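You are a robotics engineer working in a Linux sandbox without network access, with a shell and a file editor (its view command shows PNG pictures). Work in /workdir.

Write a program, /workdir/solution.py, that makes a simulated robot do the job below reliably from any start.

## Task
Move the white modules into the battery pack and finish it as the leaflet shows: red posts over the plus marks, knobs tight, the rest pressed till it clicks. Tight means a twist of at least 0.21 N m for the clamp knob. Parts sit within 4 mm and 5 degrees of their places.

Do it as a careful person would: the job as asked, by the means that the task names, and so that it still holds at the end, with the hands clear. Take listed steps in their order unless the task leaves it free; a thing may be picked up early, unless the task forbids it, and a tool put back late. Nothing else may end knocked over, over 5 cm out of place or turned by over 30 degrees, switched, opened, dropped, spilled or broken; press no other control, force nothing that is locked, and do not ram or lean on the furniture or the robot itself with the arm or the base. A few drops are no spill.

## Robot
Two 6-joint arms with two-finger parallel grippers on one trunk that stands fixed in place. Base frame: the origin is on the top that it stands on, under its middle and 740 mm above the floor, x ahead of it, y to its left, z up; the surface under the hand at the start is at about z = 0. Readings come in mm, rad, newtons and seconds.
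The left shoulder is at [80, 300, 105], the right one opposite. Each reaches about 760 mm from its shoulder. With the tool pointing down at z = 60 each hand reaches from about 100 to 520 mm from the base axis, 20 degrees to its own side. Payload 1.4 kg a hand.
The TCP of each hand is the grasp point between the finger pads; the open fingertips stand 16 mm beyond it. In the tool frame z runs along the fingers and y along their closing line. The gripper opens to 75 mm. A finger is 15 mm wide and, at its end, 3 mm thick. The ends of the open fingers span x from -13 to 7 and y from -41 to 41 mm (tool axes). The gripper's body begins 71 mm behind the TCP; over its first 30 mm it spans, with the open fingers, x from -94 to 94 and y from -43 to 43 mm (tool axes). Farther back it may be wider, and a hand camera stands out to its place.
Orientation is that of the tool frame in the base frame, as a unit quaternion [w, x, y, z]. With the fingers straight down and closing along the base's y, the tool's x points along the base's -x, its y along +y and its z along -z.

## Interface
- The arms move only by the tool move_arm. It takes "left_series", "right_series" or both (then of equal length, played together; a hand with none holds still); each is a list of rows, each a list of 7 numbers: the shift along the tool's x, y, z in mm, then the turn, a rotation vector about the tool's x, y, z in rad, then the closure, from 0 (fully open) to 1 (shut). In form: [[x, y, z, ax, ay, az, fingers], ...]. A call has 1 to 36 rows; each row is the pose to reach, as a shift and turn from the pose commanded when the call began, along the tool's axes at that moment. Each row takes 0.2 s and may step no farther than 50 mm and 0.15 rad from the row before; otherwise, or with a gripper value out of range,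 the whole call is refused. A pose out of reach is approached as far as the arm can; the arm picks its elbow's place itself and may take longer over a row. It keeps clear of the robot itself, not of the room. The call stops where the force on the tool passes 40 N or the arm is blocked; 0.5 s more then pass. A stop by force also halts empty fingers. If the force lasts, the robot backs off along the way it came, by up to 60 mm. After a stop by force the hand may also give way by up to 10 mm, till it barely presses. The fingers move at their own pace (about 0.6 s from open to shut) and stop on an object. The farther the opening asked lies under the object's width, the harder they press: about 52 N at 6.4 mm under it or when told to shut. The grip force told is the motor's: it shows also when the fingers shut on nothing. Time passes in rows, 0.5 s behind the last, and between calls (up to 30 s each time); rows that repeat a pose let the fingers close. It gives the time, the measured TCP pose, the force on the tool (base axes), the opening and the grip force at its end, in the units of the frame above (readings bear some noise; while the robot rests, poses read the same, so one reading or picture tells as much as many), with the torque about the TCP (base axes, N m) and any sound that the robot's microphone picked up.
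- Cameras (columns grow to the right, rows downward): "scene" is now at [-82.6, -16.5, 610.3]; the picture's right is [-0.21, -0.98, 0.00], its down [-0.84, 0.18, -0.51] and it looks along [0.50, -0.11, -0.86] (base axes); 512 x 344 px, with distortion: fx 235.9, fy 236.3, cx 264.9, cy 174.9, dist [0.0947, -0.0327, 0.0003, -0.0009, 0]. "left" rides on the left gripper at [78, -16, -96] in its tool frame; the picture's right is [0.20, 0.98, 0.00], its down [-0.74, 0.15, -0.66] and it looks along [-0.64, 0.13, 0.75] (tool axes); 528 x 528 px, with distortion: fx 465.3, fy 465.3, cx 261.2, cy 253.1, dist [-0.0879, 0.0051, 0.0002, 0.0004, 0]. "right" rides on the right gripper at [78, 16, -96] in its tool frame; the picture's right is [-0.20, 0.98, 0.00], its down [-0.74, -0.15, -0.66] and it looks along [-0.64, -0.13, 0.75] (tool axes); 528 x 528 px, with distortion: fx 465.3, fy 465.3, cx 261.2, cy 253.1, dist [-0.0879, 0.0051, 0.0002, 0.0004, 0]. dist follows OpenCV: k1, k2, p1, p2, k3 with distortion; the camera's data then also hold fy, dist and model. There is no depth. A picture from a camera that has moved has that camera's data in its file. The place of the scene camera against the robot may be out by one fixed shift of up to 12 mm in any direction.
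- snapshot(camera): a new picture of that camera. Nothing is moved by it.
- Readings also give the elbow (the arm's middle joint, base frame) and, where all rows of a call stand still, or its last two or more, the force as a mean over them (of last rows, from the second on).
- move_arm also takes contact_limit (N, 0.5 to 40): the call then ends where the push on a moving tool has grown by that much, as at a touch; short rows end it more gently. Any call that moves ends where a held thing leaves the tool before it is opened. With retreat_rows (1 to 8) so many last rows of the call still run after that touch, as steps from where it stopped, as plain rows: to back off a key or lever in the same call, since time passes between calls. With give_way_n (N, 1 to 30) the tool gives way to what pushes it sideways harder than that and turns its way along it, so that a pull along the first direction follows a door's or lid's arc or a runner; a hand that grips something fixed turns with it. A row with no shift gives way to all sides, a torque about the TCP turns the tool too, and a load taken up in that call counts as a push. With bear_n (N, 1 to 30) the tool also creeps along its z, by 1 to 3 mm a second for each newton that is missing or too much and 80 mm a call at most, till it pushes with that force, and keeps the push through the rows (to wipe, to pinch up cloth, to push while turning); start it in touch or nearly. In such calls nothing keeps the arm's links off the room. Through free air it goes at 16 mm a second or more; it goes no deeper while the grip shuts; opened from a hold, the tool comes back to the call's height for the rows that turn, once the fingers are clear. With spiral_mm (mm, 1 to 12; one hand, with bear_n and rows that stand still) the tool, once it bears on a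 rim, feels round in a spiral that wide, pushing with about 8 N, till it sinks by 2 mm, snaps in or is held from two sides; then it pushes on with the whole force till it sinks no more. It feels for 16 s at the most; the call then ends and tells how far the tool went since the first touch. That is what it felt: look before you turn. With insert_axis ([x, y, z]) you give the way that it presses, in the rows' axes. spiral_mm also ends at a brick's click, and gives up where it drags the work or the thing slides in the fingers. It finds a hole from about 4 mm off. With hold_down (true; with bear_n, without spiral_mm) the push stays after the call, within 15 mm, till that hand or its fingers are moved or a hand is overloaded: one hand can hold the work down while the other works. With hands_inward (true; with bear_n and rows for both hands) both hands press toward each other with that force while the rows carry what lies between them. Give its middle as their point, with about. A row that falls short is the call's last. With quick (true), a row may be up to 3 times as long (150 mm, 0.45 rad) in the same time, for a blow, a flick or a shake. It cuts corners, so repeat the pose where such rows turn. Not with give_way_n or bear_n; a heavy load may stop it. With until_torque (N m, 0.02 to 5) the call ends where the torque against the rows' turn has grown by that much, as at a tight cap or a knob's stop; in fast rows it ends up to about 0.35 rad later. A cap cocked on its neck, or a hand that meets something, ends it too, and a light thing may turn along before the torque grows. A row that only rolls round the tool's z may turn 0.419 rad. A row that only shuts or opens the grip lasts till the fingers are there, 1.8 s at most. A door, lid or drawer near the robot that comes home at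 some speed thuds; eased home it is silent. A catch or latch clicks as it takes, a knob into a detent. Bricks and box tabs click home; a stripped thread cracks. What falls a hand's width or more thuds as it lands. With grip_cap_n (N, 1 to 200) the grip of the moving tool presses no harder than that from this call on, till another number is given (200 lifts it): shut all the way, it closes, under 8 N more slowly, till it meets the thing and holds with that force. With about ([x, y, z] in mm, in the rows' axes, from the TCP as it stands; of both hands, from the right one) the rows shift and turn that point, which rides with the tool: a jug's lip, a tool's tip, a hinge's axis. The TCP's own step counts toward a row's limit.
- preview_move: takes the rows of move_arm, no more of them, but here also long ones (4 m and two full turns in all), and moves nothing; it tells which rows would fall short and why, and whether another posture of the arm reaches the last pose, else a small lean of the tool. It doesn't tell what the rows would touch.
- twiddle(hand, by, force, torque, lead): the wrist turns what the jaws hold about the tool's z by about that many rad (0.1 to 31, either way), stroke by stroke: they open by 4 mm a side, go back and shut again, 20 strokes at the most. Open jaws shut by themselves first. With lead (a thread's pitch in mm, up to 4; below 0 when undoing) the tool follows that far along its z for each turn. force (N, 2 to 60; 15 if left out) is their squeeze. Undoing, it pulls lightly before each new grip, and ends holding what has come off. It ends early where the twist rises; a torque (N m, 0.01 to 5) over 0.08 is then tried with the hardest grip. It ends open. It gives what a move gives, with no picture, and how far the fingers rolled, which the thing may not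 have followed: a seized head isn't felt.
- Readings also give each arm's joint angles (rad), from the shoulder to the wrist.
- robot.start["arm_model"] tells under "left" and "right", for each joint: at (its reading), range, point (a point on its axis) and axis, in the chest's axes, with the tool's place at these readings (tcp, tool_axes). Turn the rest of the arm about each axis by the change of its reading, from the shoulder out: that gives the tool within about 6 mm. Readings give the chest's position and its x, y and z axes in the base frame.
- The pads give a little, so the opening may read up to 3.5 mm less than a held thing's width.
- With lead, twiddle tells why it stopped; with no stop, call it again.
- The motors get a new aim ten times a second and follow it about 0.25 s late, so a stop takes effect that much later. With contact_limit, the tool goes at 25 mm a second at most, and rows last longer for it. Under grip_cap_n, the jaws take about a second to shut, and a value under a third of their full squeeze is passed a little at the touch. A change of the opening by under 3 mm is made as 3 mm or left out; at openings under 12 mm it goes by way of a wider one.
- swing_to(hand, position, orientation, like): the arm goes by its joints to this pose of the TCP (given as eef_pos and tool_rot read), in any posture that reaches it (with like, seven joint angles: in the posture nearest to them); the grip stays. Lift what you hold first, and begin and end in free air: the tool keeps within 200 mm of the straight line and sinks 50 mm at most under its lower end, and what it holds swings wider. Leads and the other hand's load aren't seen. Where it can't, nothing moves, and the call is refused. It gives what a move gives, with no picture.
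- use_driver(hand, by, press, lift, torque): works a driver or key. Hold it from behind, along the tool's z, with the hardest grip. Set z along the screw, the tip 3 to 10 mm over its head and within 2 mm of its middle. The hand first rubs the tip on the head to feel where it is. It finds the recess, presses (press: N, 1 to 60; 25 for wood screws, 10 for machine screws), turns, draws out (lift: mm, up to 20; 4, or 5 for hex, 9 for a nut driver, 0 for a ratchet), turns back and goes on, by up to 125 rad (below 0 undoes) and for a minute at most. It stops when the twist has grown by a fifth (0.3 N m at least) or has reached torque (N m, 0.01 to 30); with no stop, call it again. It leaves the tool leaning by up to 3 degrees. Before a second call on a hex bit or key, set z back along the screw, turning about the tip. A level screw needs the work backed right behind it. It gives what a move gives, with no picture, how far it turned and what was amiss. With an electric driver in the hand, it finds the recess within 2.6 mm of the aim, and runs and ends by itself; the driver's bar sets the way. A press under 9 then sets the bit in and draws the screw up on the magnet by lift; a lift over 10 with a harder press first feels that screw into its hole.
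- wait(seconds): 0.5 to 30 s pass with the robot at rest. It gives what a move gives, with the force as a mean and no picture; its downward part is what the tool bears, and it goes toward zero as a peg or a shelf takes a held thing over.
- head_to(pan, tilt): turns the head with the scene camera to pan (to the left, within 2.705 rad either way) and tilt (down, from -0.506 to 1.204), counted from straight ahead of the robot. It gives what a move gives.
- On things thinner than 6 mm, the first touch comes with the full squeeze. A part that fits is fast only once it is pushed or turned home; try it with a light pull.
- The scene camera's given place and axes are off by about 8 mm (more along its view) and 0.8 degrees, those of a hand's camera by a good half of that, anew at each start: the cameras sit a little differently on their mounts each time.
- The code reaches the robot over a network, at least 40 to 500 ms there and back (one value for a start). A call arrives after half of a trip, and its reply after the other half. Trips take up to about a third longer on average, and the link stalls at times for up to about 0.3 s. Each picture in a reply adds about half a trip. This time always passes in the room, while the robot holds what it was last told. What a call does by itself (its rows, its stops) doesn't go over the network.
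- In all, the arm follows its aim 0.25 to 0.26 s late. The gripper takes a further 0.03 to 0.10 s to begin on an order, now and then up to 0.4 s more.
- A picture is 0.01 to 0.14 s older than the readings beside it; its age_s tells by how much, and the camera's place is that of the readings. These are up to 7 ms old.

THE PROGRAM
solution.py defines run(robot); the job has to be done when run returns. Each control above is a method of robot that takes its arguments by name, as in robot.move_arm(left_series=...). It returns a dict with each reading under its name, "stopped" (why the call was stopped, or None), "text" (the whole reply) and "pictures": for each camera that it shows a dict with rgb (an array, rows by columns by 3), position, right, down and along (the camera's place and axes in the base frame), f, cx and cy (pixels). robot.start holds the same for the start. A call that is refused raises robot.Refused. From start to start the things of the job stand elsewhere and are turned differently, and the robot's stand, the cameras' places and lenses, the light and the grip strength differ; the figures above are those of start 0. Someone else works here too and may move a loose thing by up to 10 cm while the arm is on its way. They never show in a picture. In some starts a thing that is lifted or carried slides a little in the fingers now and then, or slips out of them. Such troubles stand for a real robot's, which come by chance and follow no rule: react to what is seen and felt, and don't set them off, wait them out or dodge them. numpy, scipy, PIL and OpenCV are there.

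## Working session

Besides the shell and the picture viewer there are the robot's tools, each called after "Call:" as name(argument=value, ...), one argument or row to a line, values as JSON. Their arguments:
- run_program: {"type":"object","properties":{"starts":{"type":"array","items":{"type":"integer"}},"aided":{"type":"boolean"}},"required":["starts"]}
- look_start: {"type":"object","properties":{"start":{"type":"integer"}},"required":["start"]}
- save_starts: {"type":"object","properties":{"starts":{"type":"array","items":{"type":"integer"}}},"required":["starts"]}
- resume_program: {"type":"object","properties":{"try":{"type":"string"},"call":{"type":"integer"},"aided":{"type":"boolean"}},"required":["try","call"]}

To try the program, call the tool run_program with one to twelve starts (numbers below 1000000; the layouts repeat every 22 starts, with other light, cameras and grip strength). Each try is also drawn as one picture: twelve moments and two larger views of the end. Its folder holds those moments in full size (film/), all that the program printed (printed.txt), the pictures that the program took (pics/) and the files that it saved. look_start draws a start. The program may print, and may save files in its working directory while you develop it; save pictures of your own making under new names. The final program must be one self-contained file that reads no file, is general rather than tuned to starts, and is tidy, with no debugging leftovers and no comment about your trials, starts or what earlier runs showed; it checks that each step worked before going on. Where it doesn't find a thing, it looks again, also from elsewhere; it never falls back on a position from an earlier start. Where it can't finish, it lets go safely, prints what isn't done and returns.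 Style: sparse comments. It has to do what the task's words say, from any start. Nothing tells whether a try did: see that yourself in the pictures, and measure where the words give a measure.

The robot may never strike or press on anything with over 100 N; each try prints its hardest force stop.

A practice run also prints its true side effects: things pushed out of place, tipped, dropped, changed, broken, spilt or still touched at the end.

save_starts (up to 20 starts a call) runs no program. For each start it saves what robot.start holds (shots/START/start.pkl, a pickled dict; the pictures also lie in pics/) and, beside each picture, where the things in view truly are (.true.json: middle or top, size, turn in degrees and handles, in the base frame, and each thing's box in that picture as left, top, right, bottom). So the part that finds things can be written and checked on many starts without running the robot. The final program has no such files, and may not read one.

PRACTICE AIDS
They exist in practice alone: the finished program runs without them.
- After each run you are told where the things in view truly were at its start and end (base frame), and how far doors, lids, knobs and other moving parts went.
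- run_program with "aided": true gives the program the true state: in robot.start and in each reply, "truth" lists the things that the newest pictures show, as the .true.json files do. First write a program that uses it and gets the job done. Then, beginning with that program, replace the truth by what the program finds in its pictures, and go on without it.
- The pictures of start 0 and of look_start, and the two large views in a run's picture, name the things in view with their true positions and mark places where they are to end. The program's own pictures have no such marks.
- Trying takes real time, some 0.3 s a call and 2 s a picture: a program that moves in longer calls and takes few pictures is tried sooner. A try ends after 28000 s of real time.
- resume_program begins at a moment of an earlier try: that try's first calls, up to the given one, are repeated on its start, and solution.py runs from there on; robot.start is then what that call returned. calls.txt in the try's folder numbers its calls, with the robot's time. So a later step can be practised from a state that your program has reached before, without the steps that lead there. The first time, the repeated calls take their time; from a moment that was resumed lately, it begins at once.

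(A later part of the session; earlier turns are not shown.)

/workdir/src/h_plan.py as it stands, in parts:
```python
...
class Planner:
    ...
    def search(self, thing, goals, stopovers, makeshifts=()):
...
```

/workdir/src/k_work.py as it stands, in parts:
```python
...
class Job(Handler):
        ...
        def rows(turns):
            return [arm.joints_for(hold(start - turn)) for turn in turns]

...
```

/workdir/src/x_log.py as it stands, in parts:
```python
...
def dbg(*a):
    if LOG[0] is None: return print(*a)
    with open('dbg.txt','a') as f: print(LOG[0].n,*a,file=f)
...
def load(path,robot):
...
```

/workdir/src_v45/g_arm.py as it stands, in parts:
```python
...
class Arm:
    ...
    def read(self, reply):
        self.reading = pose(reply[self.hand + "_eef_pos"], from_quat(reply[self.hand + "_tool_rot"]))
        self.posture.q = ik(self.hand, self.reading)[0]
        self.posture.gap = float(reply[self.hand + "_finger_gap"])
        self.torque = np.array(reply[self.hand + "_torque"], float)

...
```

```bash
cd /workdir && tail -40 runs/048_start123/dbg.txt | cut -c1-220; ls runs/048_start123 | tr '\n' ' '; cat pv.py rp.py
```

```text
189 at grasp [-0.5 -0.4 1.1 | 0.1 -0.1 0.1] gap 12.6 13.4
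191 ---
191 put cooling spacer [132.   0.  10.] lean 30 [346.1  21.2  10.1]
197 over [-0.0 0.5 61.0 | 0.1 0.1 -0.0] down [-1.5 1.3 -1.0 | 0.1 0.7 0.1] []
198 press 8 [342.4  19.   87.2] []
198 depth -0.7
202 ---
202 costs [1.9, 1.9, 1.8, 1.7]
203 pick cooling spacer left lean 30 gap 33 [429.8 -98.9   5.7] 
210 at grasp [-0.2 -0.4 -0.0 | 0.2 -0.0 -0.2] gap 12.6 13.4
212 ---
212 put cooling spacer [-132.    0.   10.] lean 31 [343.9 285.2   9.7]
214 load 0.53 [1.9 0.2 4.5 | -0.0 0.2 0.3]
218 over [0.3 0.2 60.2 | -0.1 -0.1 0.2] down [-0.8 -8.2 7.0 | -1.6 0.0 -0.3] []
221 load 0.32 [2.1 0.7 -0.8 | -0.4 1.5 0.0]
222 helper 0.56 [-1.9 -12.0 2.4 | -9.9 1.3 -2.0]
226 over [-0.0 0.5 58.9 | 0.2 0.1 0.1] down [-3.3 -54.8 52.4 | -12.7 0.6 -0.0] []
228 load 0.36 [12.9 -1.4 -15.9 | -1.2 13.4 -2.3]
229 helper 0.53 [-1.1 2.5 -0.2 | 0.1 0.3 -2.5]
231 over [-0.0 0.5 59.9 | 0.2 0.2 -0.0] down [-1.1 -44.9 53.2 | -12.0 0.5 0.5] []
233 load 0.36 [12.3 -0.0 -6.7 | -1.5 4.7 -0.9]
234 helper 0.47 [-1.0 -3.4 8.7 | -7.8 -0.4 -2.4]
236 over [0.2 -1.9 59.0 | -0.1 -0.0 0.1] down [-1.1 -36.8 53.5 | -11.0 0.9 0.3] []
238 load 0.42 [4.4 -1.2 -10.4 | -1.6 5.0 -1.2]
239 helper 0.57 [-0.6 -4.7 2.0 | -6.5 -0.1 -1.9]
239 TROUBLE the cooling spacer has shifted in the fingers
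240 ---
240 TROUBLE no way was found for the cooling spacer
240 ---
240 TROUBLE no way was found for the cooling spacer
240 ---
240 TROUBLE no way was found for the cooling spacer
240 ---
240 TROUBLE no way was found for the cooling spacer
240 ---
240 TROUBLE no way was found for the cooling spacer
240 ---
240 TROUBLE no way was found for the cooling spacer
240 ---
240 TROUBLE no way was found for the cooling spacer
calls.txt ck_0.pkl ck_102.pkl ck_112.pkl ck_121.pkl ck_130.pkl ck_140.pkl ck_149.pkl ck_157.pkl ck_166.pkl ck_180.pkl ck_191.pkl ck_202.pkl ck_212.pkl ck_240.pkl ck_61.pkl ck_71.pkl ck_81.pkl ck_90.pkl ck_end.pkl dbg.txt film film.png lags.pkl log.pkl pics printed.txt solution.py import sys,cv2,numpy as np,os,glob
# pv.py RUNDIR-suffix a b [cols scale]
d='runs/'+sys.argv[1];a,b=int(sys.argv[2]),int(sys.argv[3])
cols=int(sys.argv[4]) if len(sys.argv)>4 else 3;scale=float(sys.argv[5]) if len(sys.argv)>5 else 0.8
P=sorted(glob.glob(d+'/pics/*.png'),key=lambda p:int(os.path.basename(p).split('_')[0]))
C=[int(l.split()[0]) for l in open(d+'/calls.txt') if 'snapshot' in l]
n=min(len(P),len(C));name=dict(zip(P[-n:],C[-n:]));P=[p for p in P if a<=name.get(p,-1)<=b]
ims=[]
for f in P:
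    im=cv2.imread(f)
    if im.shape[0]==im.shape[1]: im=im[::-1,::-1].copy()
    im=(255*(im/255)**0.8).astype(np.uint8)
    im=cv2.resize(im,None,fx=scale,fy=scale,interpolation=cv2.INTER_CUBIC if scale>1 else cv2.INTER_AREA)
    cv2.putText(im,'%d %s'%(name[f],os.path.basename(f)[:-4]),(3,14),0,0.5,(0,255,255),1)
    ims.append(im)
H=max(i.shape[0] for i in ims);W=max(i.shape[1] for i in ims)
ims=[cv2.copyMakeBorder(i,0,H-i.shape[0],0,W-i.shape[1],cv2.BORDER_CONSTANT) for i in ims]
while len(ims)%cols: ims.append(np.zeros_like(ims[0]))
cv2.imwrite('v/m.png',np.vstack([np.hstack(ims[i:i+cols]) for i in range(0,len(ims),cols)]))
# rp.py RUN ck upto [calls to draw]: replays logged replies through the present code
import sys,os
exec(open('devw.py').read())
class Done(BaseException): pass
class Replay:
    class Refused(Exception): pass
    def __init__(s,d,n,upto):
        s.d=d;s.calls=pickle.load(open(d+'/log.pkl','rb'))[1];s.upto=upto
        s.start={'pictures':{h:loadpic(d+'/pics/000_%s.png'%h) for h in HANDS}} if os.path.exists(d+'/pics/000_left.png') else None
        C=[l.split() for l in open(d+'/calls.txt') if l.split()[0].isdigit()]
        s.base=int(C[-1][0])-len(s.calls);s.n=n
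        P=sorted(glob.glob(d+'/pics/*.png'),key=lambda p:int(os.path.basename(p).split('_')[0]))
        S=[s.base+i+1 for i,c in enumerate(s.calls) if c[0]=='snapshot'];s.pics=dict(zip(S,P[-len(S):]))
    def __getattr__(s,name):
        if name.startswith('__'): raise AttributeError(name)
        def f(**kw):
            s.hook(s.n)
            if s.n>=s.upto: raise Done()
            c=s.calls[s.n-s.base];s.n+=1
            if c[0]!=name: print('DIVERGED at',s.n,c[0],name);raise Done()
            r=dict(c[2])
            if name=='snapshot': r['pictures']={c[1]['camera']:loadpic(s.pics[s.n])};s.last=(s.n,c[1]['camera'])
            return r
        return f
def replay(run,ck,upto,draw=(),each=None,scale=1.2):
    d='runs/'+run;R=Replay(d,ck,upto);R.last=(0,None);job=load(d+'/ck_%d.pkl'%ck,R);ims=[]
    take=job.eyes.view_of
    def view_of(eye,p): R.view=take(eye,p);return R.view
    job.eyes.view_of=view_of
    def hook(n):
        if each: each(n,job,R)
        if R.last[0]==n and n in draw:
            im=overlay(job.world,R.last[1],R.view,scale);cv2.putText(im,str(n),(3,14),0,0.5,(0,255,255),1);ims.append(im)
    R.hook=hook
    globals()['dbg']=lambda *a:print(R.n,*a)
    try: job.work()
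    except Done: pass
    if ims: tile(ims,min(len(ims),2 if scale>1 else 3))
    return job
if sys.argv[0]=='rp.py':
    def each(n,job,R):
        c=R.calls[n-R.base-1];hand=next((h for h in HANDS if h+'_series' in c[1]),None)
        if hand: T=job.world.tool(hand);print(n,hand,len(c[1][hand+'_series']),'tool',T[:3,3],'z',T[:3,2]*10,'F',c[2][hand+'_contact_force'],'gap',c[2][hand+'_finger_gap'],'q',job.world.arms[hand].q/DEG)
        else: print(n,c[0])
    job=replay(sys.argv[1],int(sys.argv[2]),int(sys.argv[3]),[int(a) for a in sys.argv[4:]],each)
```

```bash
cd /workdir && for s in 121 122 124 125 126; do echo == $s; grep -E "TROUBLE|KEYS|BASE NOT|NOT SEEN|sits|proud|File|perched|OPENING|LETDOWN|DISPROVED" runs/048_start$s/dbg.txt | cut -c1-200; done
```

```text
== 121
236 sits [0.6 3.3 3.2 | -1.8 -0.3 1.5]
236 NOT SEEN SEATED
239 sits [-3.5 0.1 6.1 | -3.4 2.8 0.3]
239 NOT SEEN SEATED
241 sits [-0.7 -5.7 8.3 | -9.7 -0.2 3.3]
241 TROUBLE the cooling spacer does not sit in its place
599 KEYS {'heard': 'snap'}
624 KEYS {'heard': 'snap'}
671 KEYS {'heard': 'snap'}
697 KEYS {'heard': 'snap'}
723 KEYS {'heard': 'snap'}
780 KEYS {'heard': 'snap'}
827 KEYS {'heard': 'snap'}
== 122
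36 perched black cap 0.38 [  60.  -337.8   70.6] [-1.  -0.2  0. ] []
539 KEYS {'heard': 'snap'}
564 KEYS {'heard': 'snap'}
606 KEYS {'heard': 'snap'}
626 KEYS {'heard': 'snap'}
647 KEYS {'heard': 'snap'}
681 BASE NOT SEEN
719 KEYS {'heard': 'snap'}
744 TROUBLE the service plug is not where it was
752 DISPROVED service plug [159.4 -25.6  16.6]
752 perched service plug 0.41 [162.2   0.5  11.1] [ 0.2 -1.   0.1] []
752 TROUBLE the service plug is not where it was
825 KEYS {'heard': 'snap'}
== 124
254 TROUBLE stopped in row 6 (left hand): the held thing left the tool
259 perched cooling spacer 0.10 [ 483.5 -206.8    4.5] [-1.   0.1  0.2] []
609 KEYS {'heard': 'snap'}
634 KEYS {'heard': 'snap'}
657 KEYS {'heard': 'snap'}
677 KEYS {'heard': 'snap'}
723 KEYS {'heard': 'snap'}
787 KEYS {'heard': 'snap'}
834 KEYS {'heard': 'snap'}
== 125
617 KEYS {'heard': 'snap'}
623 TROUBLE the busbar link is not where it was
646 KEYS {'heard': 'snap'}
670 KEYS {'heard': 'snap'}
694 KEYS {'heard': 'snap'}
719 KEYS {'heard': 'snap'}
781 KEYS {'heard': 'snap'}
853 KEYS {'heard': 'snap'}
== 126
58 TROUBLE the module is not where it was
596 KEYS {'heard': 'snap'}
629 KEYS {'heard': 'snap'}
675 KEYS {'heard': 'snap'}
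699 KEYS {'heard': 'snap'}
741 KEYS {'heard': 'snap'}
789 KEYS {'heard': 'snap'}
843 KEYS {'heard': 'snap'}
```

```bash
cd /workdir && python pv.py 048_start123 213 240 4 0.7 && export OMP_NUM_THREADS=1 OPENBLAS_NUM_THREADS=1 && python rp.py 048_start123 212 240 2>&1 | cut -c1-200
```

```text
212 put cooling spacer [-132.    0.   10.] lean 31 [343.89 285.2    9.73]
212 snapshot
213 left 28 tool [338.73 286.15 163.8 ] z [ 5.09 -0.06 -8.61] F [0.7, 0.6, -0.5] gap 12.5 q [ -3.53 -14.82 111.41  54.    -1.49  -5.75]
214 load 0.53 [1.9 0.2 4.5 | -0.0 0.2 0.3]
214 snapshot
215 left 6 tool [338.78 285.9  155.41] z [ 5.16 -0.08 -8.57] F [0.4, -0.1, -0.3] gap 12.5 q [ -3.43 -15.36 113.78  51.78  -1.13  -5.73]
216 snapshot
217 left 6 tool [339.85 285.76 153.06] z [ 5.1 -0.1 -8.6] F [-0.7, 0.4, -0.6] gap 12.5 q [ -3.28 -14.75 113.77  51.79  -0.93  -5.76]
218 over [0.3 0.2 60.2 | -0.1 -0.1 0.2] down [-0.8 -8.2 7.0 | -1.6 0.0 -0.3] []
218 left 18 tool [345.25 284.75  99.2 ] z [ 5.29 -0.15 -8.49] F [-0.7, -0.2, 9.4] gap 12.5 q [ -3.36 -14.46 126.23  37.57  -0.74  -5.41]
219 left 12 tool [339.28 285.42 153.18] z [ 5.03 -0.11 -8.64] F [1.0, 0.4, -0.5] gap 12.5 q [ -3.36 -14.48 113.37  52.25  -0.89  -5.62]
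220 right 34 tool [268.65 104.77 185.92] z [ 0.5   5.59 -8.27] F [-0.6, 0.1, -1.1] gap 27.5 q [ 57.71  23.52  65.46  62.17 -14.93 -23.45]
221 load 0.32 [2.1 0.7 -0.8 | -0.4 1.5 0.0]
221 snapshot
222 helper 0.56 [-1.9 -12.0 2.4 | -9.9 1.3 -2.0]
222 snapshot
223 left 7 tool [338.76 284.42 152.13] z [ 6.7  -0.19 -7.43] F [0.6, -0.3, -0.8] gap 12.5 q [ -3.38 -25.16 125.27  39.03  -0.87  -7.83]
224 left 6 tool [338.47 284.5  152.03] z [ 6.7  -0.2  -7.43] F [0.5, 0.6, -0.6] gap 12.5 q [ -3.35 -25.23 125.33  39.03  -0.81  -7.7 ]
225 left 6 tool [338.08 285.74 150.19] z [ 6.68 -0.17 -7.44] F [-0.1, 1.2, -1.2] gap 12.5 q [ -3.09 -25.21 125.68  39.03  -0.8   -7.69]
226 over [-0.0 0.5 58.9 | 0.2 0.1 0.1] down [-3.3 -54.8 52.4 | -12.7 0.6 -0.0] []
226 left 17 tool [374.31 283.41 139.  ] z [ 8.12 -0.23 -5.83] F [-2.4, 1.6, 16.4] gap 12.5 q [ -3.31 -26.43 136.23  16.94  -1.02  -7.68]
227 left 10 tool [339.35 285.61 154.53] z [ 6.74 -0.18 -7.38] F [-1.1, 0.8, -0.5] gap 12.5 q [ -3.08 -25.32 125.01  39.08  -0.75  -7.7 ]
228 load 0.36 [12.9 -1.4 -15.9 | -1.2 13.4 -2.3]
228 snapshot
229 helper 0.53 [-1.1 2.5 -0.2 | 0.1 0.3 -2.5]
229 snapshot
230 left 8 tool [337.53 286.19 149.02] z [ 8.23 -0.07 -5.67] F [-0.5, -0.3, 0.6] gap 12.5 q [ -4.08 -36.97 139.32  23.7   -2.62  -7.89]
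231 over [-0.0 0.5 59.9 | 0.2 0.2 -0.0] down [-1.1 -44.9 53.2 | -12.0 0.5 0.5] []
231 left 18 tool [365.17 285.43 137.06] z [ 9.2   0.   -3.91] F [-3.0, 0.4, 12.1] gap 12.5 q [ -4.49 -37.05 150.74   0.46  -3.74  -7.81]
232 left 9 tool [336.61 286.69 147.11] z [ 8.14 -0.02 -5.81] F [-1.1, 1.1, -1.8] gap 12.5 q [ -4.12 -36.45 138.91  24.29  -2.9   -7.79]
233 load 0.36 [12.3 -0.0 -6.7 | -1.5 4.7 -0.9]
233 snapshot
234 helper 0.47 [-1.0 -3.4 8.7 | -7.8 -0.4 -2.4]
234 snapshot
235 left 8 tool [338.72 285.46 146.41] z [ 9.29  0.13 -3.69] F [0.2, -0.1, -0.3] gap 12.5 q [ -6.32 -46.66 152.49   7.36  -6.2   -8.27]
236 over [0.2 -1.9 59.0 | -0.1 -0.0 0.1] down [-1.1 -36.8 53.5 | -11.0 0.9 0.3] []
236 left 17 tool [357.98 285.4  135.02] z [ 9.8   0.13 -2.  ] F [-1.1, -0.7, 11.7] gap 12.5 q [ -5.88 -44.23 163.42 -16.65  -6.07  -7.92]
237 left 9 tool [332.9  287.66 143.27] z [ 9.21  0.23 -3.89] F [0.7, 0.1, -1.1] gap 12.5 q [ -6.29 -47.69 152.42   9.35  -6.7   -8.23]
238 load 0.42 [4.4 -1.2 -10.4 | -1.6 5.0 -1.2]
238 snapshot
239 helper 0.57 [-0.6 -4.7 2.0 | -6.5 -0.1 -1.9]
Mishap: the cooling spacer has shifted in the fingers
239 TROUBLE the cooling spacer has shifted in the fingers
239 snapshot
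Mishap: no way was found for the cooling spacer
240 TROUBLE no way was found for the cooling spacer
Mishap: no way was found for the cooling spacer
240 TROUBLE no way was found for the cooling spacer
Mishap: no way was found for the cooling spacer
240 TROUBLE no way was found for the cooling spacer
Mishap: no way was found for the cooling spacer
240 TROUBLE no way was found for the cooling spacer
Mishap: no way was found for the cooling spacer
240 TROUBLE no way was found for the cooling spacer
Mishap: no way was found for the cooling spacer
240 TROUBLE no way was found for the cooling spacer
Mishap: no way was found for the cooling spacer
240 TROUBLE no way was found for the cooling spacer
```

View /workdir/v/m.png

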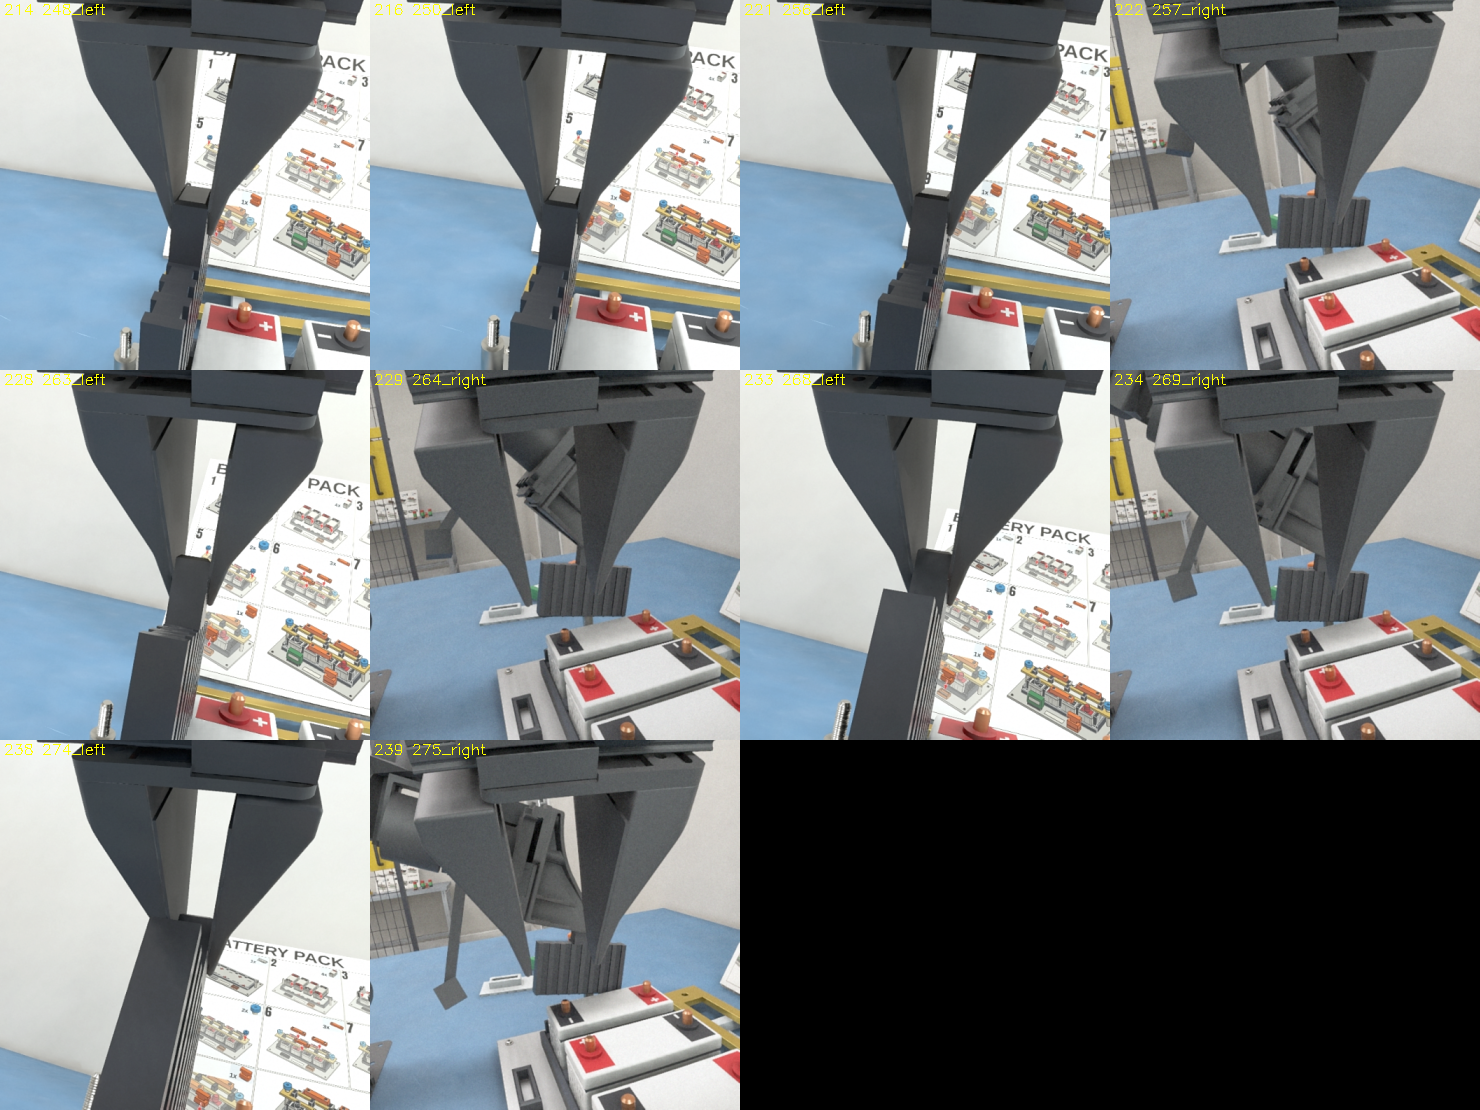

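```bash
cd /workdir && awk '$1>=215 && $1<=275' runs/048_start121/dbg.txt | cut -c1-180; cat > t99.py <<'E'
import glob,re,sys
for d in sorted(glob.glob('runs/0*')):
    if int(d.split('/')[1][:3])<int(sys.argv[1]): continue
    try: L=open(d+'/dbg.txt').read().split('\n')
    except: continue
    cur=None;rows=[]
    def flush():
        if cur and 'spacer' in cur and '[' in cur and 'None' not in cur:
            downs=[r for r in rows if ' over ' in r]
            N[0]+=1
            if len(downs)>1 or any(('sits' in r or ' load ' in r) for r in rows): print(d[5:],cur[:60]);[print('     ',r[:130]) for r in rows if re.search('over|sits|load|helper|TROUBLE',r)]
    N=globals().setdefault('N',[0])
    for l in L:
        if ' put ' in l: flush();cur=l;rows=[]
        elif l.endswith('---'): flush();cur=None
        else: rows.append(l)
print(N)
E
python t99.py 36 | head -120
```

```text
216 over [-0.4 -0.7 59.6 | 0.2 0.2 -0.4] down [9.0 -11.7 52.0 | -5.0 -3.5 0.8] []
218 load 0.30 [-0.2 -0.1 0.3 | 0.1 -0.1 0.1]
221 over [-0.5 -0.7 60.1 | -0.1 0.1 -0.2] down [1.6 0.9 9.0 | -0.4 -0.3 0.4] []
223 load 0.28 [-0.1 -0.4 -0.2 | 0.4 -0.1 0.1]
225 over [-0.7 -0.6 59.5 | 0.1 0.0 -0.1] down [0.9 -0.9 7.2 | -0.8 -0.1 -0.3] []
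226 press 8 [353.   79.3  96. ] []
226 depth 8.9
229 load 0.29 [1.4 -0.4 -0.5 | 0.4 1.1 0.1]
231 over [-0.5 -2.5 59.9 | -0.1 -0.1 -0.1] down [1.2 -2.8 4.7 | -0.7 -0.2 -0.6] []
232 press 8 [355.9  78.5  94.2] []
232 depth 6.5
236 sees True 0.26 [3.3 -0.7 3.2 | -0.2 1.8 1.5]
236 sits [0.6 3.3 3.2 | -1.8 -0.3 1.5]
236 NOT SEEN SEATED
239 sits [-3.5 0.1 6.1 | -3.4 2.8 0.3]
239 NOT SEEN SEATED
241 sits [-0.7 -5.7 8.3 | -9.7 -0.2 3.3]
241 TROUBLE the cooling spacer does not sit in its place
242 ---
242 costs [3.1, 2.5, 0.4, 2.1]
242 pick cooling spacer left lean 10 gap 33 [352.   78.6  18.4] 
251 at grasp [-1.3 -0.9 0.1 | 0.1 -0.1 0.0] gap 12.6 13.4
253 ---
253 put cooling spacer [-132.    0.   10.] lean 21 [365.2 275.6  10. ]
259 over [0.3 0.4 59.7 | 0.2 -0.1 0.2] down [0.1 0.8 -1.0 | 0.3 -0.0 -0.2] []
260 press 8 [362.5 276.2  88.5] []
260 depth -1.0
264 ---
264 costs [3.1, 2.4, 2.0]
265 pick cooling spacer right lean 20 gap 33 [ 437.3 -140.4    5.5] 
274 at grasp [0.2 0.4 -0.4 | 0.1 -0.0 0.1] gap 12.4 13.4
036_start101 179 put cooling spacer [132.   0.  10.] lean 30 [355.2  21.3
      181 load 0.37 [-0.0 -0.4 -0.1 | 0.4 -0.0 0.1]
      183 load 0.39 [-1.0 1.7 0.6 | -1.7 -0.6 -0.5]
      189 over [-0.9 -1.3 60.3 | -0.3 0.2 -0.1] down [1.5 2.3 -0.1 | 0.3 0.3 0.3] []
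036_start101 207 put cooling spacer [-132.    0.   10.] lean 31 [354.5 28
      213 over [0.2 0.1 59.5 | 0.0 -0.1 0.0] down [-1.0 -7.5 7.6 | -1.6 0.3 -0.1] []
      217 helper 0.49 [-3.0 -11.3 1.9 | -9.4 2.1 -1.3]
      220 over [-0.2 -0.8 60.6 | -0.1 -0.0 0.2] down [-0.4 -52.5 52.7 | -12.5 0.5 0.2] []
      222 load 0.34 [2.4 0.5 -2.1 | -1.4 1.5 -0.7]
      223 helper 0.47 [0.6 -12.8 2.8 | -10.6 -0.5 -1.8]
      226 over [-0.6 -0.5 60.8 | -0.1 0.1 -0.1] down [-1.7 -45.6 53.2 | -11.8 0.4 0.2] []
      228 load 0.40 [11.8 -0.4 -7.1 | -1.7 6.4 -2.4]
      229 helper 0.26 [2.3 -5.6 -3.5 | -5.9 -1.5 -2.0]
      232 over [-0.7 -2.8 59.8 | -0.1 0.0 -0.0] down [0.8 -0.7 -4.1 | 0.6 -0.1 0.1] []
      238 sits [-0.8 -1.1 -4.2 | -0.5 0.4 0.8]
036_start101 251 put cooling spacer [66.  0. 10.] lean 40 [355.2  87.5  1
      257 over [-0.2 0.3 60.5 | 0.2 -0.0 -0.0] down [-16.7 -37.4 52.3 | -9.7 4.6 1.5] []
      260 load 0.38 [4.8 0.7 -5.1 | 0.1 3.1 1.3]
      261 helper 0.39 [-0.5 -5.0 0.1 | -7.1 0.5 -2.1]
      265 over [-1.0 -0.5 60.4 | -0.1 0.1 -0.1] down [-16.1 -34.7 52.1 | -9.0 5.9 2.7] []
      267 load 0.39 [3.5 -0.1 -6.9 | -1.7 1.9 -2.1]
      268 helper 0.30 [1.3 -4.5 -5.7 | -5.7 -0.5 -1.5]
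      270 over [-0.3 -0.3 61.3 | -0.1 0.1 0.2] down [0.8 -1.0 -4.4 | -0.0 -0.4 -0.5] []
036_start103 191 put cooling spacer [-132.    0.   10.] lean 40 [323.5 38
      197 over [-0.4 0.2 60.2 | -0.0 0.2 0.2] down [2.9 -0.3 -1.3 | -0.1 -0.3 0.3] []
      202 sits [1.1 -8.8 1.2 | -1.0 -0.8 1.3]
036_start89 208 put cooling spacer [-66.   0.  10.] lean 21 [357.7 -96.5
      212 load 0.57 [1.5 1.3 5.1 | -1.2 -0.2 -0.4]
      214 over [-0.3 0.2 59.6 | 0.1 -0.2 0.0] down [-0.8 1.9 -1.3 | 0.3 0.5 -0.1] []
036_start89 248 put cooling spacer [-132.    0.   10.] lean 31 [359.3 -3
      252 load 0.40 [-0.9 -0.9 4.2 | 0.7 -3.5 -0.8]
      257 over [-0.1 -0.4 59.6 | 0.1 0.2 0.0] down [-1.5 0.5 3.3 | 0.2 0.5 -0.1] []
036_start93 211 put cooling spacer [-66.   0.  10.] lean 20 [255.4  72.6
      215 load 0.49 [0.8 0.6 3.8 | -0.6 -0.4 -0.0]
      217 over [-0.2 0.2 60.2 | 0.0 -0.1 0.0] down [-1.2 2.2 0.0 | -0.0 0.2 -0.0] []
036_start98 242 put cooling spacer [66.  0. 10.] lean 20 [238.5  67.2   
      248 over [-0.7 -0.0 59.6 | -0.1 0.3 -0.0] down [-0.4 1.9 -1.2 | 0.5 0.2 0.1] []
      253 sits [1.5 0.7 -0.9 | -0.2 0.1 1.1]
036_start98 263 put cooling spacer [132.   0.  10.] lean 30 [218.4 129.8
      268 over [0.1 0.6 60.5 | 0.2 0.0 -0.1] down [-1.9 2.3 2.3 | -0.3 0.3 -0.1] []
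      273 sits [0.8 1.6 -1.2 | -0.1 -0.2 1.0]
037_start10 740 put cooling spacer [ 0.  0. 10.] lean 10 [262.4   4.9   
      750 over [0.6 -0.7 64.2 | -0.4 -0.3 0.1] down [0.6 7.6 46.6 | -1.9 -2.4 0.5] []
      752 load 0.48 [-9.1 0.0 0.7 | 0.1 -6.9 -0.1]
      758 over [2.5 -1.0 64.1 | -0.6 -0.7 0.1] down [-1.1 7.0 46.7 | -2.1 -2.0 0.3] []
      760 load 0.41 [-9.1 0.4 0.4 | 0.2 -6.7 -1.0]
      766 over [3.7 -4.8 62.7 | -2.1 -1.6 -0.3] down [3.2 5.6 46.6 | -2.4 -2.7 0.7] []
      768 load 0.38 [-8.2 -0.6 -1.0 | 0.6 -6.3 0.0]
      774 over [7.0 -11.6 62.1 | -5.6 -4.2 -1.4] down [5.9 -3.8 48.9 | -3.8 -3.4 -0.2] []
      776 load 0.34 [-1.1 -0.6 -0.1 | 0.4 -1.1 0.1]
      782 over [6.7 -4.9 58.7 | -5.1 -4.1 -1.5] down [5.7 -1.2 48.2 | -4.1 -3.7 -0.7] []
      784 load 0.32 [-0.5 -0.1 -0.1 | 0.1 -0.5 0.2]
      790 over [7.1 -7.0 59.1 | -5.5 -4.5 -1.7] down [6.3 -4.0 48.5 | -4.2 -3.9 -0.8] []
      792 load 0.33 [0.5 -0.1 0.0 | 0.0 0.2 0.2]
      798 over [9.5 -7.2 59.2 | -5.4 -4.5 -1.7] down [9.7 -1.6 48.5 | -3.8 -4.2 -1.0] []
      800 load 0.34 [0.2 -0.1 0.1 | 0.0 0.1 0.1]
      806 over [5.4 -7.7 59.2 | -5.4 -4.5 -1.8] down [5.5 -1.6 47.8 | -3.6 -4.1 -0.7] []
      808 load 0.37 [0.8 0.1 0.0 | -0.0 0.5 -0.1]
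      814 over [6.4 -12.9 61.1 | -5.8 -4.4 -1.7] down [6.2 -6.3 49.0 | -3.8 -4.0 -0.6] []
      816 load 0.34 [-0.2 -0.1 -0.1 | 0.1 -0.1 -0.0]
      822 over [6.8 -4.5 58.6 | -5.0 -3.9 -1.5] down [5.8 0.5 48.0 | -3.9 -3.6 -0.5] []
      822 TROUBLE the cooling spacer does not go in
037_start10 843 put cooling spacer [66.  0. 10.] lean 20 [241.5  68.    
      854 over [4.4 -0.5 60.8 | -0.3 -0.6 0.3] down [3.7 -5.6 45.9 | -3.3 -3.8 -0.4] []
      856 load 0.41 [5.0 -0.8 -2.4 | 0.5 4.1 -0.3]
      862 over [2.4 -0.7 60.6 | -0.2 -0.5 -0.1] down [2.8 -6.3 45.8 | -3.8 -2.8 1.0] []
      870 over [3.3 -1.1 60.6 | -0.1 -0.7 0.1] down [5.6 -11.8 46.1 | -5.0 -3.1 -0.1] []
      878 over [3.1 -4.2 60.4 | -0.3 -0.6 -0.0] down [7.6 -19.3 46.7 | -5.9 -3.1 -0.6] []
      886 over [3.2 1.4 60.8 | -0.3 -0.6 0.2] down [7.0 -18.1 46.6 | -6.3 -3.4 -1.0] []
      894 over [2.6 -1.0 60.6 | -0.2 -0.5 0.0] down [8.5 -21.9 48.4 | -6.8 -3.4 -0.6] []
      902 over [2.9 -0.6 60.8 | -0.1 -0.2 -0.0] down [11.7 -24.3 48.7 | -7.5 -3.6 -0.9] []
      910 over [3.0 0.3 61.3 | -0.1 -0.9 0.2] down [7.0 -30.7 49.2 | -8.1 -3.7 -1.0] []
      918 over [1.3 -5.3 61.4 | -0.2 -0.4 -0.1] down [11.0 -35.4 49.5 | -8.7 -3.6 -1.4] []
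      926 over [1.6 2.8 62.0 | -0.2 -0.2 0.1] down [18.5 -30.1 50.1 | -8.9 -5.2 -1.5] []
      926 TROUBLE the cooling spacer does not go in
037_start10 968 put cooling spacer [ 0.  0. 10.] lean 30 [262.5   5.3   
      978 over [1.2 -1.7 64.1 | -0.5 -0.3 0.1] down [14.3 -21.6 50.9 | -7.2 -4.5 -0.3] []
      986 over [0.8 -3.5 64.2 | -0.9 -0.2 -0.3] down [10.6 -19.0 50.6 | -6.5 -4.2 -0.2] []
      994 over [0.8 -4.1 64.2 | -1.1 -0.3 -0.2] down [10.0 -19.0 51.0 | -6.6 -4.2 -0.6] []
      1002 over [1.9 -6.3 64.4 | -1.0 -0.4 -0.2] down [10.1 -19.2 50.4 | -6.7 -3.7 0.0] []
      1010 over [1.4 -0.8 63.5 | -0.8 -0.4 -0.1] down [9.8 -11.0 48.8 | -5.1 -4.2 -0.1] []
      1018 over [1.7 -2.7 63.2 | -0.7 -0.3 -0.0] down [8.8 -9.5 48.4 | -4.7 -4.0 0.0] []
      1026 over [3.7 -2.1 63.3 | -0.7 -0.4 -0.2] down [7.1 -4.5 47.3 | -3.8 -3.3 0.7] []
      1034 over [-1.3 -0.1 60.4 | -0.0 -0.0 0.2] down [-4.0 8.3 30.3 | -1.0 -1.2 0.5] []
      1036 load 0.41 [-9.9 0.4 1.8 | -0.1 -7.5 -0.2]
      1042 over [-0.1 -2.9 58.9 | 0.0 0.2 0.1] down [-1.4 1.7 28.3 | -0.1 -2.1 -0.3] []
      1044 load 0.47 [5.2 -0.9 -1.6 | 0.7 3.9 0.4]
      1050 over [-1.6 5.9 59.3 | 0.3 0.3 0.0] down [-0.0 4.6 25.4 | -1.3 -1.3 -0.1] []
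      1050 TROUBLE the cooling spacer does not go in
037_start10 1132 put cooling spacer [ 0.  0. 10.] lean 30 [263.    5.5  
      1140 over [0.3 -0.3 60.3 | -0.2 -0.1 -0.1] down [3.2 6.6 28.1 | 4.6 -1.5 -1.0] []
      1142 load 0.54 [-6.9 -0.8 -4.1 | 0.5 -6.3 0.2]
      1145 over [-0.3 0.2 59.8 | -0.0 0.2 0.0] down [1.7 8.2 27.2 | 4.9 -0.9 -1.0] []
      1147 load 0.58 [-8.4 -0.1 -6.5 | -0.0 -8.5 0.3]
      1150 over [-0.3 -0.1 60.1 | -0.0 0.0 0.1] down [1.9 3.0 28.8 | 3.9 -1.0 -1.5] []
      1152 load 0.60 [-3.2 -0.2 -3.0 | 0.5 -3.5 -0.2]
      1154 over [-0.0 -2.4 59.0 | -0.0 0.2 0.2] down [1.4 5.5 28.7 | 5.2 -0.3 -1.8] []
      1156 load 0.66 [-4.9 0.1 -5.6 | 0.1 -5.9 -0.1]
      1158 over [-0.2 2.4 58.7 | 0.0 0.1 0.1] down [1.5 3.0 29.0 | 3.8 -0.5 -1.7] []
      1163 over [0.4 -0.0 60.3 | -0.1 -0.1 0.0] down [1.1 3.5 29.2 | 4.3 -0.5 -1.7] []
      1165 load 0.61 [-2.3 -0.4 -3.4 | 0.2 -3.3 0.2]
      1168 over [2.6 -0.6 60.3 | -0.1 -0.1 -0.0] down [1.2 3.2 28.8 | 3.9 -0.0 -1.4] []
      1170 load 0.56 [-2.2 -0.0 -3.5 | 0.0 -3.4 0.0]
      1172 over [-1.4 -0.2 60.7 | -0.1 -0.1 0.1] down [0.6 3.0 30.0 | 4.5 -0.5 -2.1] []
      1172 TROUBLE the cooling spacer has shifted in the fingers
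037_start10 1192 put cooling spacer [ 0.  0. 10.] lean 30 [262.6   6.   
      1198 over [-0.5 -0.3 59.1 | -0.1 0.3 -0.0] down [3.3 1.4 26.7 | 1.1 -2.2 -0.2] []
      1200 load 0.47 [4.7 1.6 -3.4 | -1.4 4.1 0.0]
      1205 over [-0.0 -0.5 60.3 | -0.1 0.0 -0.0] down [1.2 3.6 26.6 | 1.9 -1.8 -0.1] []
      1209 over [-0.2 -0.5 60.0 | -0.3 0.2 -0.0] down [0.8 10.6 21.3 | 3.6 -1.3 -0.1] []
      1214 over [-0.6 1.7 59.7 | -0.0 0.2 0.0] down [0.9 8.4 17.8 | 2.0 -1.2 0.2] []
      1218 over [0.1 -2.6 60.4 | -0.0 0.2 0.1] down [-0.3 6.8 18.3 | 2.4 -0.8 -0.5] []
      1220 load 0.37 [-0.2 0.3 -0.1 | -0.2 -0.2 -0.0]
      1222 over [-0.5 -0.1 59.1 | -0.1 0.2 0.1] down [-0.1 10.9 17.4 | 3.2 -0.6 0.1] []
      1224 load 0.40 [-0.3 -0.0 0.0 | 0.1 -0.3 -0.0]
      1226 over [-1.5 -0.3 59.6 | 0.1 -0.2 -0.0] down [-0.6 8.5 17.1 | 2.2 -1.1 0.3] []
      1228 load 0.39 [-0.8 0.1 0.2 | -0.0 -0.7 0.0]
      1234 over [-0.1 0.3 59.0 | 0.0 0.5 -0.0] down [-0.1 8.6 16.4 | 2.5 -0.3 0.3] []
      1239 over [-0.5 3.9 58.8 | 0.1 0.1 0.0] down [-0.2 13.3 14.0 | 2.8 -0.3 0.2] []
      1241 load 0.36 [-0.9 0.4 0.4 | -0.3 -0.7 0.0]
```

```bash
cd /workdir && cat src/x_log.py; cat exp5.py | head -30; cat devw.py | head -40; ls shots | head -3; python - <<'E'
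import json,glob
f=sorted(glob.glob('/workdir/shots/0/pics/*.true.json'))[0]
d=json.load(open(f));print(json.dumps(d)[:900])
E
```

```text
import os, sys, time, pickle, traceback, json
np.set_printoptions(precision=1,suppress=True,linewidth=170)
CFG=json.load(open('/workdir/cfg.json')) if os.path.exists('/workdir/cfg.json') else {}
class Log:
    def __init__(s,robot):
        s.robot=robot; s.calls=[]; s.start=robot.start; s.Refused=robot.Refused; s.base=0
    def __getattr__(s,name):
        if name.startswith('__'): raise AttributeError(name)
        def f(**kw):
            t0=time.time()
            r=getattr(s.robot,name)(**kw)
            SPENT[name]=SPENT.get(name,0)+time.time()-t0
            s.calls.append((name,kw,{k:v for k,v in r.items() if k!='pictures'},None))
            if r.get('stopped'): dbg('STOPPED',r['stopped'].split(';')[0])
            odd=[k for k in r if k not in KNOWN and 'stopped in' not in k and 'stops so' not in k and 'joints allow' not in k and 'mean force' not in k]
            if odd: dbg('KEYS',{k:r[k] for k in odd})
            return r
        return f
    def save(s): pickle.dump(({},s.calls),open('log.pkl','wb'));pickle.dump(LAGS,open('lags.pkl','wb'))
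    @property
    def n(s): return s.base+len(s.calls)
KNOWN=['truth','taken','stopped','text','t','chest position','chest axes','head pan, tilt','pictures']+[h+'_'+k for h in HANDS for k in ('eef_pos','tool_rot','contact_force','torque','finger_gap','grasp_force','joint angles','elbow')]
LOG=[None];SPENT={};LAGS=[]
def mmdeg(d): return '[%.1f %.1f %.1f | %.1f %.1f %.1f]'%(*d[:3],*(d[3:]/DEG))
def dbg(*a):
    if LOG[0] is None: return print(*a)
    with open('dbg.txt','a') as f: print(LOG[0].n,*a,file=f)
def shared():
    d={}
    for k in KINDS:
        d['k'+k.name]=k;d['s'+k.name]=k.shape
        for i,g in enumerate(k.grasps): d['g%d%s'%(i,k.name)]=g
    for n in ('Job','World','Arm','Eyes','Planner','Ground','Thing','Posture','Lag','Seat','Grasp','Edges','Glimpse','View'): d['c'+n]=globals()[n]
    return d
def dump(job,path):
    ids={id(v):k for k,v in shared().items()};ids[id(job.robot)]='robot'
    class P(pickle.Pickler):
        def persistent_id(s,o): return ids.get(id(o))
    P(open(path,'wb')).dump(job)
def load(path,robot):
    d=shared();d['robot']=robot
    class U(pickle.Unpickler):
        def persistent_load(s,k): return d.get(k)
    job=U(open(path,'rb')).load()
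    job.planner.__dict__.setdefault('failures',[]);job.__dict__.setdefault('attempt',None);job.eyes.__dict__.setdefault('last_seen',{});job.eyes.__dict__.setdefault('lost',set());job.eyes.__dict__.setdefault('glimpses',{})
    job.__dict__.setdefault('promise',None);job.__dict__.setdefault('started',True);job.__dict__.setdefault('surveyed',True)
    for t in job.world.things: t.__dict__.setdefault('fallen',False);t.__dict__.setdefault('setbacks',0);t.__dict__.setdefault('unseen',0);t.__dict__.setdefault('support',1);t.__dict__.setdefault('votes',0);t.__dict__.setdefault('dropped',t.fallen)
    for s in sum(job.steps,[]): s.__dict__.setdefault('meant',inv(job.chassis.T)@s.thing.T if s.thing else None)
    return job
class Enough(BaseException): pass
def checkpoint(job):
    if LOG[0] is None: return
    dump(job,'ck_%d.pkl'%LOG[0].n); dbg('---')
    if sum(s.thing is not None for st in job.steps for s in st)>=CFG.get('parts',99): raise Enough()

if CFG.get('drops'):
    _go=Cell.go;DROPPED={}
    def go(self,hand,q):
        arm=self.arms[hand];t=arm.posture.held
        rng=np.random.default_rng(int(abs(q.sum())*1e6))
        p=CFG['drops'].get(t.kind.name,0) if t else 0
        if t and not t.dropped and DROPPED.get(t.kind,0)<CFG.get('most',2) and rng.random()<p:
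            DROPPED[t.kind]=DROPPED.get(t.kind,0)+1
            call=arm.call
            def spoilt(name,**kw):
                if name!='move_arm': return call(name,**kw)
                rows=kw[hand+'_series'];k=min(len(rows)-1,int(rng.integers(4,8) if rng.random()<0.4 else rng.integers(4,max(len(rows),5))))
                rows=[r[:6]+[1.0 if i<k else max(0,1-(t.width+5)/75)] for i,r in enumerate(rows[:k+3])]
                del arm.call
                call(name,**{hand+'_series':rows})
                arm.closure=rows[-1][6];arm.command,arm.adrift=arm.reading,True
                dbg('DROP',t,'row',k,'at',self.world.where(t)[:3,3])
                raise Slip('forced drop')
            arm.call=spoilt
        try: _go(self,hand,q)
        finally: arm.__dict__.pop('call',None)
    Cell.go=go
    def work(self):
        self.persist(self.survey, lambda: self.surveyed, 6)
        for seats in self.steps:
            if not self.persist(lambda: self.advance(seats), lambda: all(seat.fast for seat in seats), 10 + 2 * len(seats)):
                dbg('STEP FAILED',seats[0].kind.name)
                if self.held: self.arms[self.held.hand].grip(70);self.recover()
    Job.work=work
    def clamp(self,seats):
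        for s in seats: s.fast=True
    Job.clamp=clamp
thing=job.held;hand=thing.hand;arm=job.take_up(hand);world=job.world
seats=[s for st in job.steps for s in st if s.kind is thing.kind]
stop=job.route(thing,seats)[3]
beside=[stop.base]+[t for t in world.things if t.kind.mass and not t.loose]
tool_at=lambda rise: stop.pose(rise)@inv(thing.T)
off=lambda: mmdeg(difference(inv(stop.pose())@world.where(thing),np.eye(4)))
world.shake(beside,0.7)
job.travel(hand,tool_at(30));job.see_load(thing,beside)
arm.push_at=apply(thing.T,thing.shape.middle)
job.bring_helper(thing)
for d in CFG['offs']:
    aim=stop.pose()[:3,:3]@(*d,0)
    arm.move(shifted(tool_at(stop.mouth+5),aim),10,touching=True);job.see_load(thing,beside)
    arm.settle(shifted(tool_at(stop.mouth+3),aim),apply(thing.T,key_points(thing.kind)),0.8)
    arm.move(shifted(tool_at(-1),aim),6,push=3);a=off()
    if job.height_over(thing,stop)<7: print(d,'went in',a);continue
    axis=arm.command[:3,:3].T@-Z;t0=robot.calls[-1][2]['t']
    r=arm.call('move_arm',**{hand+'_series':[[0]*6+[1.0]]*2},bear_n=CFG['bear'],spiral_mm=CFG['spiral'],insert_axis=axis.tolist())
    print(d,a,'->',off(),'%.0fs'%(r['t']-t0),r['stopped'],r[hand+'_contact_force'],[(k,v) for k,v in r.items() if k not in KNOWN])
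    arm.command=arm.reading;arm.anchor()
    if arm.heard('snap'): break
exec(open('fitgeo.py').read())
def world_from(r):
    W=World()
    for h in HANDS: W.arms[h].q=ik(h,reading(r,h))[0];W.arms[h].gap=r[h+'_finger_gap']
    return W
def overlay(W,eye,view,scale=2,extra=()):
    im=cv2.resize(np.clip(view.rgb,0,255).astype(np.uint8)[:,:,::-1].copy(),None,fx=scale,fy=scale,interpolation=cv2.INTER_CUBIC)
    C=W.camera(eye)[0];sc=W.scene(eye)
    for k,t in enumerate(W.things):
        E=Edges(view,C,sc,k,step=2.5 if eye=='scene' else 4,most=600)
        for p in E.uv: cv2.circle(im,(int((p[0]+0.5)*scale*16-8),int((p[1]+0.5)*scale*16-8)),10,(0,255,255),-1,cv2.LINE_AA,4)
    if eye in HANDS: im=im[::-1,::-1].copy()
    for t,txt in extra:
        p=view.project(apply(inv(C)@W.where(t),t.shape.middle))
        if eye in HANDS: p=np.array([view.w,view.h])-p
        cv2.putText(im,txt,(int(p[0]*scale)+8,int(p[1]*scale)-8),0,0.4,(0,255,0),1)
    return im
def tile(ims,cols,out='v/m.png'):
    ims=list(ims);H=max(i.shape[0] for i in ims);Wd=max(i.shape[1] for i in ims)
    ims=[cv2.copyMakeBorder(i,0,H-i.shape[0],0,Wd-i.shape[1],cv2.BORDER_CONSTANT) for i in ims]
    while len(ims)%cols: ims.append(np.zeros_like(ims[0]))
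    cv2.imwrite(out,np.vstack([np.hstack(ims[i:i+cols]) for i in range(0,len(ims),cols)]))
KN={'pack chassis':CHASSIS,'pack module':MODULE,'cooling spacer':SPACER,'clamp frame':FRAME,'clamp knob':KNOB,'busbar link':LINK}
def truth_pose(t):
    T=flat(*t['centre'][:2],t['yaw']*DEG,t['foot_top_z'][0])
    return T@pose((0,24,0)) if t['name']=='pack chassis' else T
def load_truth(s):
    out={}
    for c in ('scene','left','right'):
        d=json.load(open(f'shots/{s}/pics/000_{c}.true.json'))
        for t in d if isinstance(d,list) else d.get('things',d): out[tuple(t['centre'])]=t
    return list(out.values())
def add_truth(W,truth,sd=spread((0.4,0.4,0.1),(0.1,0.1,0.4))):
    for t in truth:
        if t['name'] in KN: W.add(KN[t['name']],truth_pose(t),sd)
0
1
10
{"time_s": 0.0, "things": [{"name": "pack chassis", "centre": [293.0, -150.0, 42.0], "size": [352.0, 180.0, 84.0], "yaw": 95.0, "tilt": 0, "foot_top_z": [0.0, 84.0]}, {"name": "pack module", "centre": [167.0, 98.0, 36.0], "size": [50.0, 116.0, 72.0], "yaw": -110.0, "tilt": 0, "foot_top_z": [0.0, 72.0]}, {"name": "pack module", "centre": [284.0, 208.0, 36.0], "size": [50.0, 116.0, 72.0], "yaw": -100.0, "tilt": 0, "foot_top_z": [0.0, 72.0]}, {"name": "pack module", "centre": [427.0, 112.0, 36.0], "size": [50.0, 116.0, 72.0], "yaw": -103.0, "tilt": 0, "foot_top_z": [0.0, 72.0]}, {"name": "pack module", "centre": [636.0, 200.0, 36.0], "size": [50.0, 116.0, 72.0], "yaw": -49.0, "tilt": 0, "foot_top_z": [0.0, 72.0], "box": [76, 331, 152, 456]}, {"name": "cooling spacer", "centre": [449.0, -369.0, 47.0], "size": [13.0, 95.0, 81.0], "yaw": -94.0, "tilt": 0, "foot_top_z": [6.0, 87.0]}, {"name": "
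```

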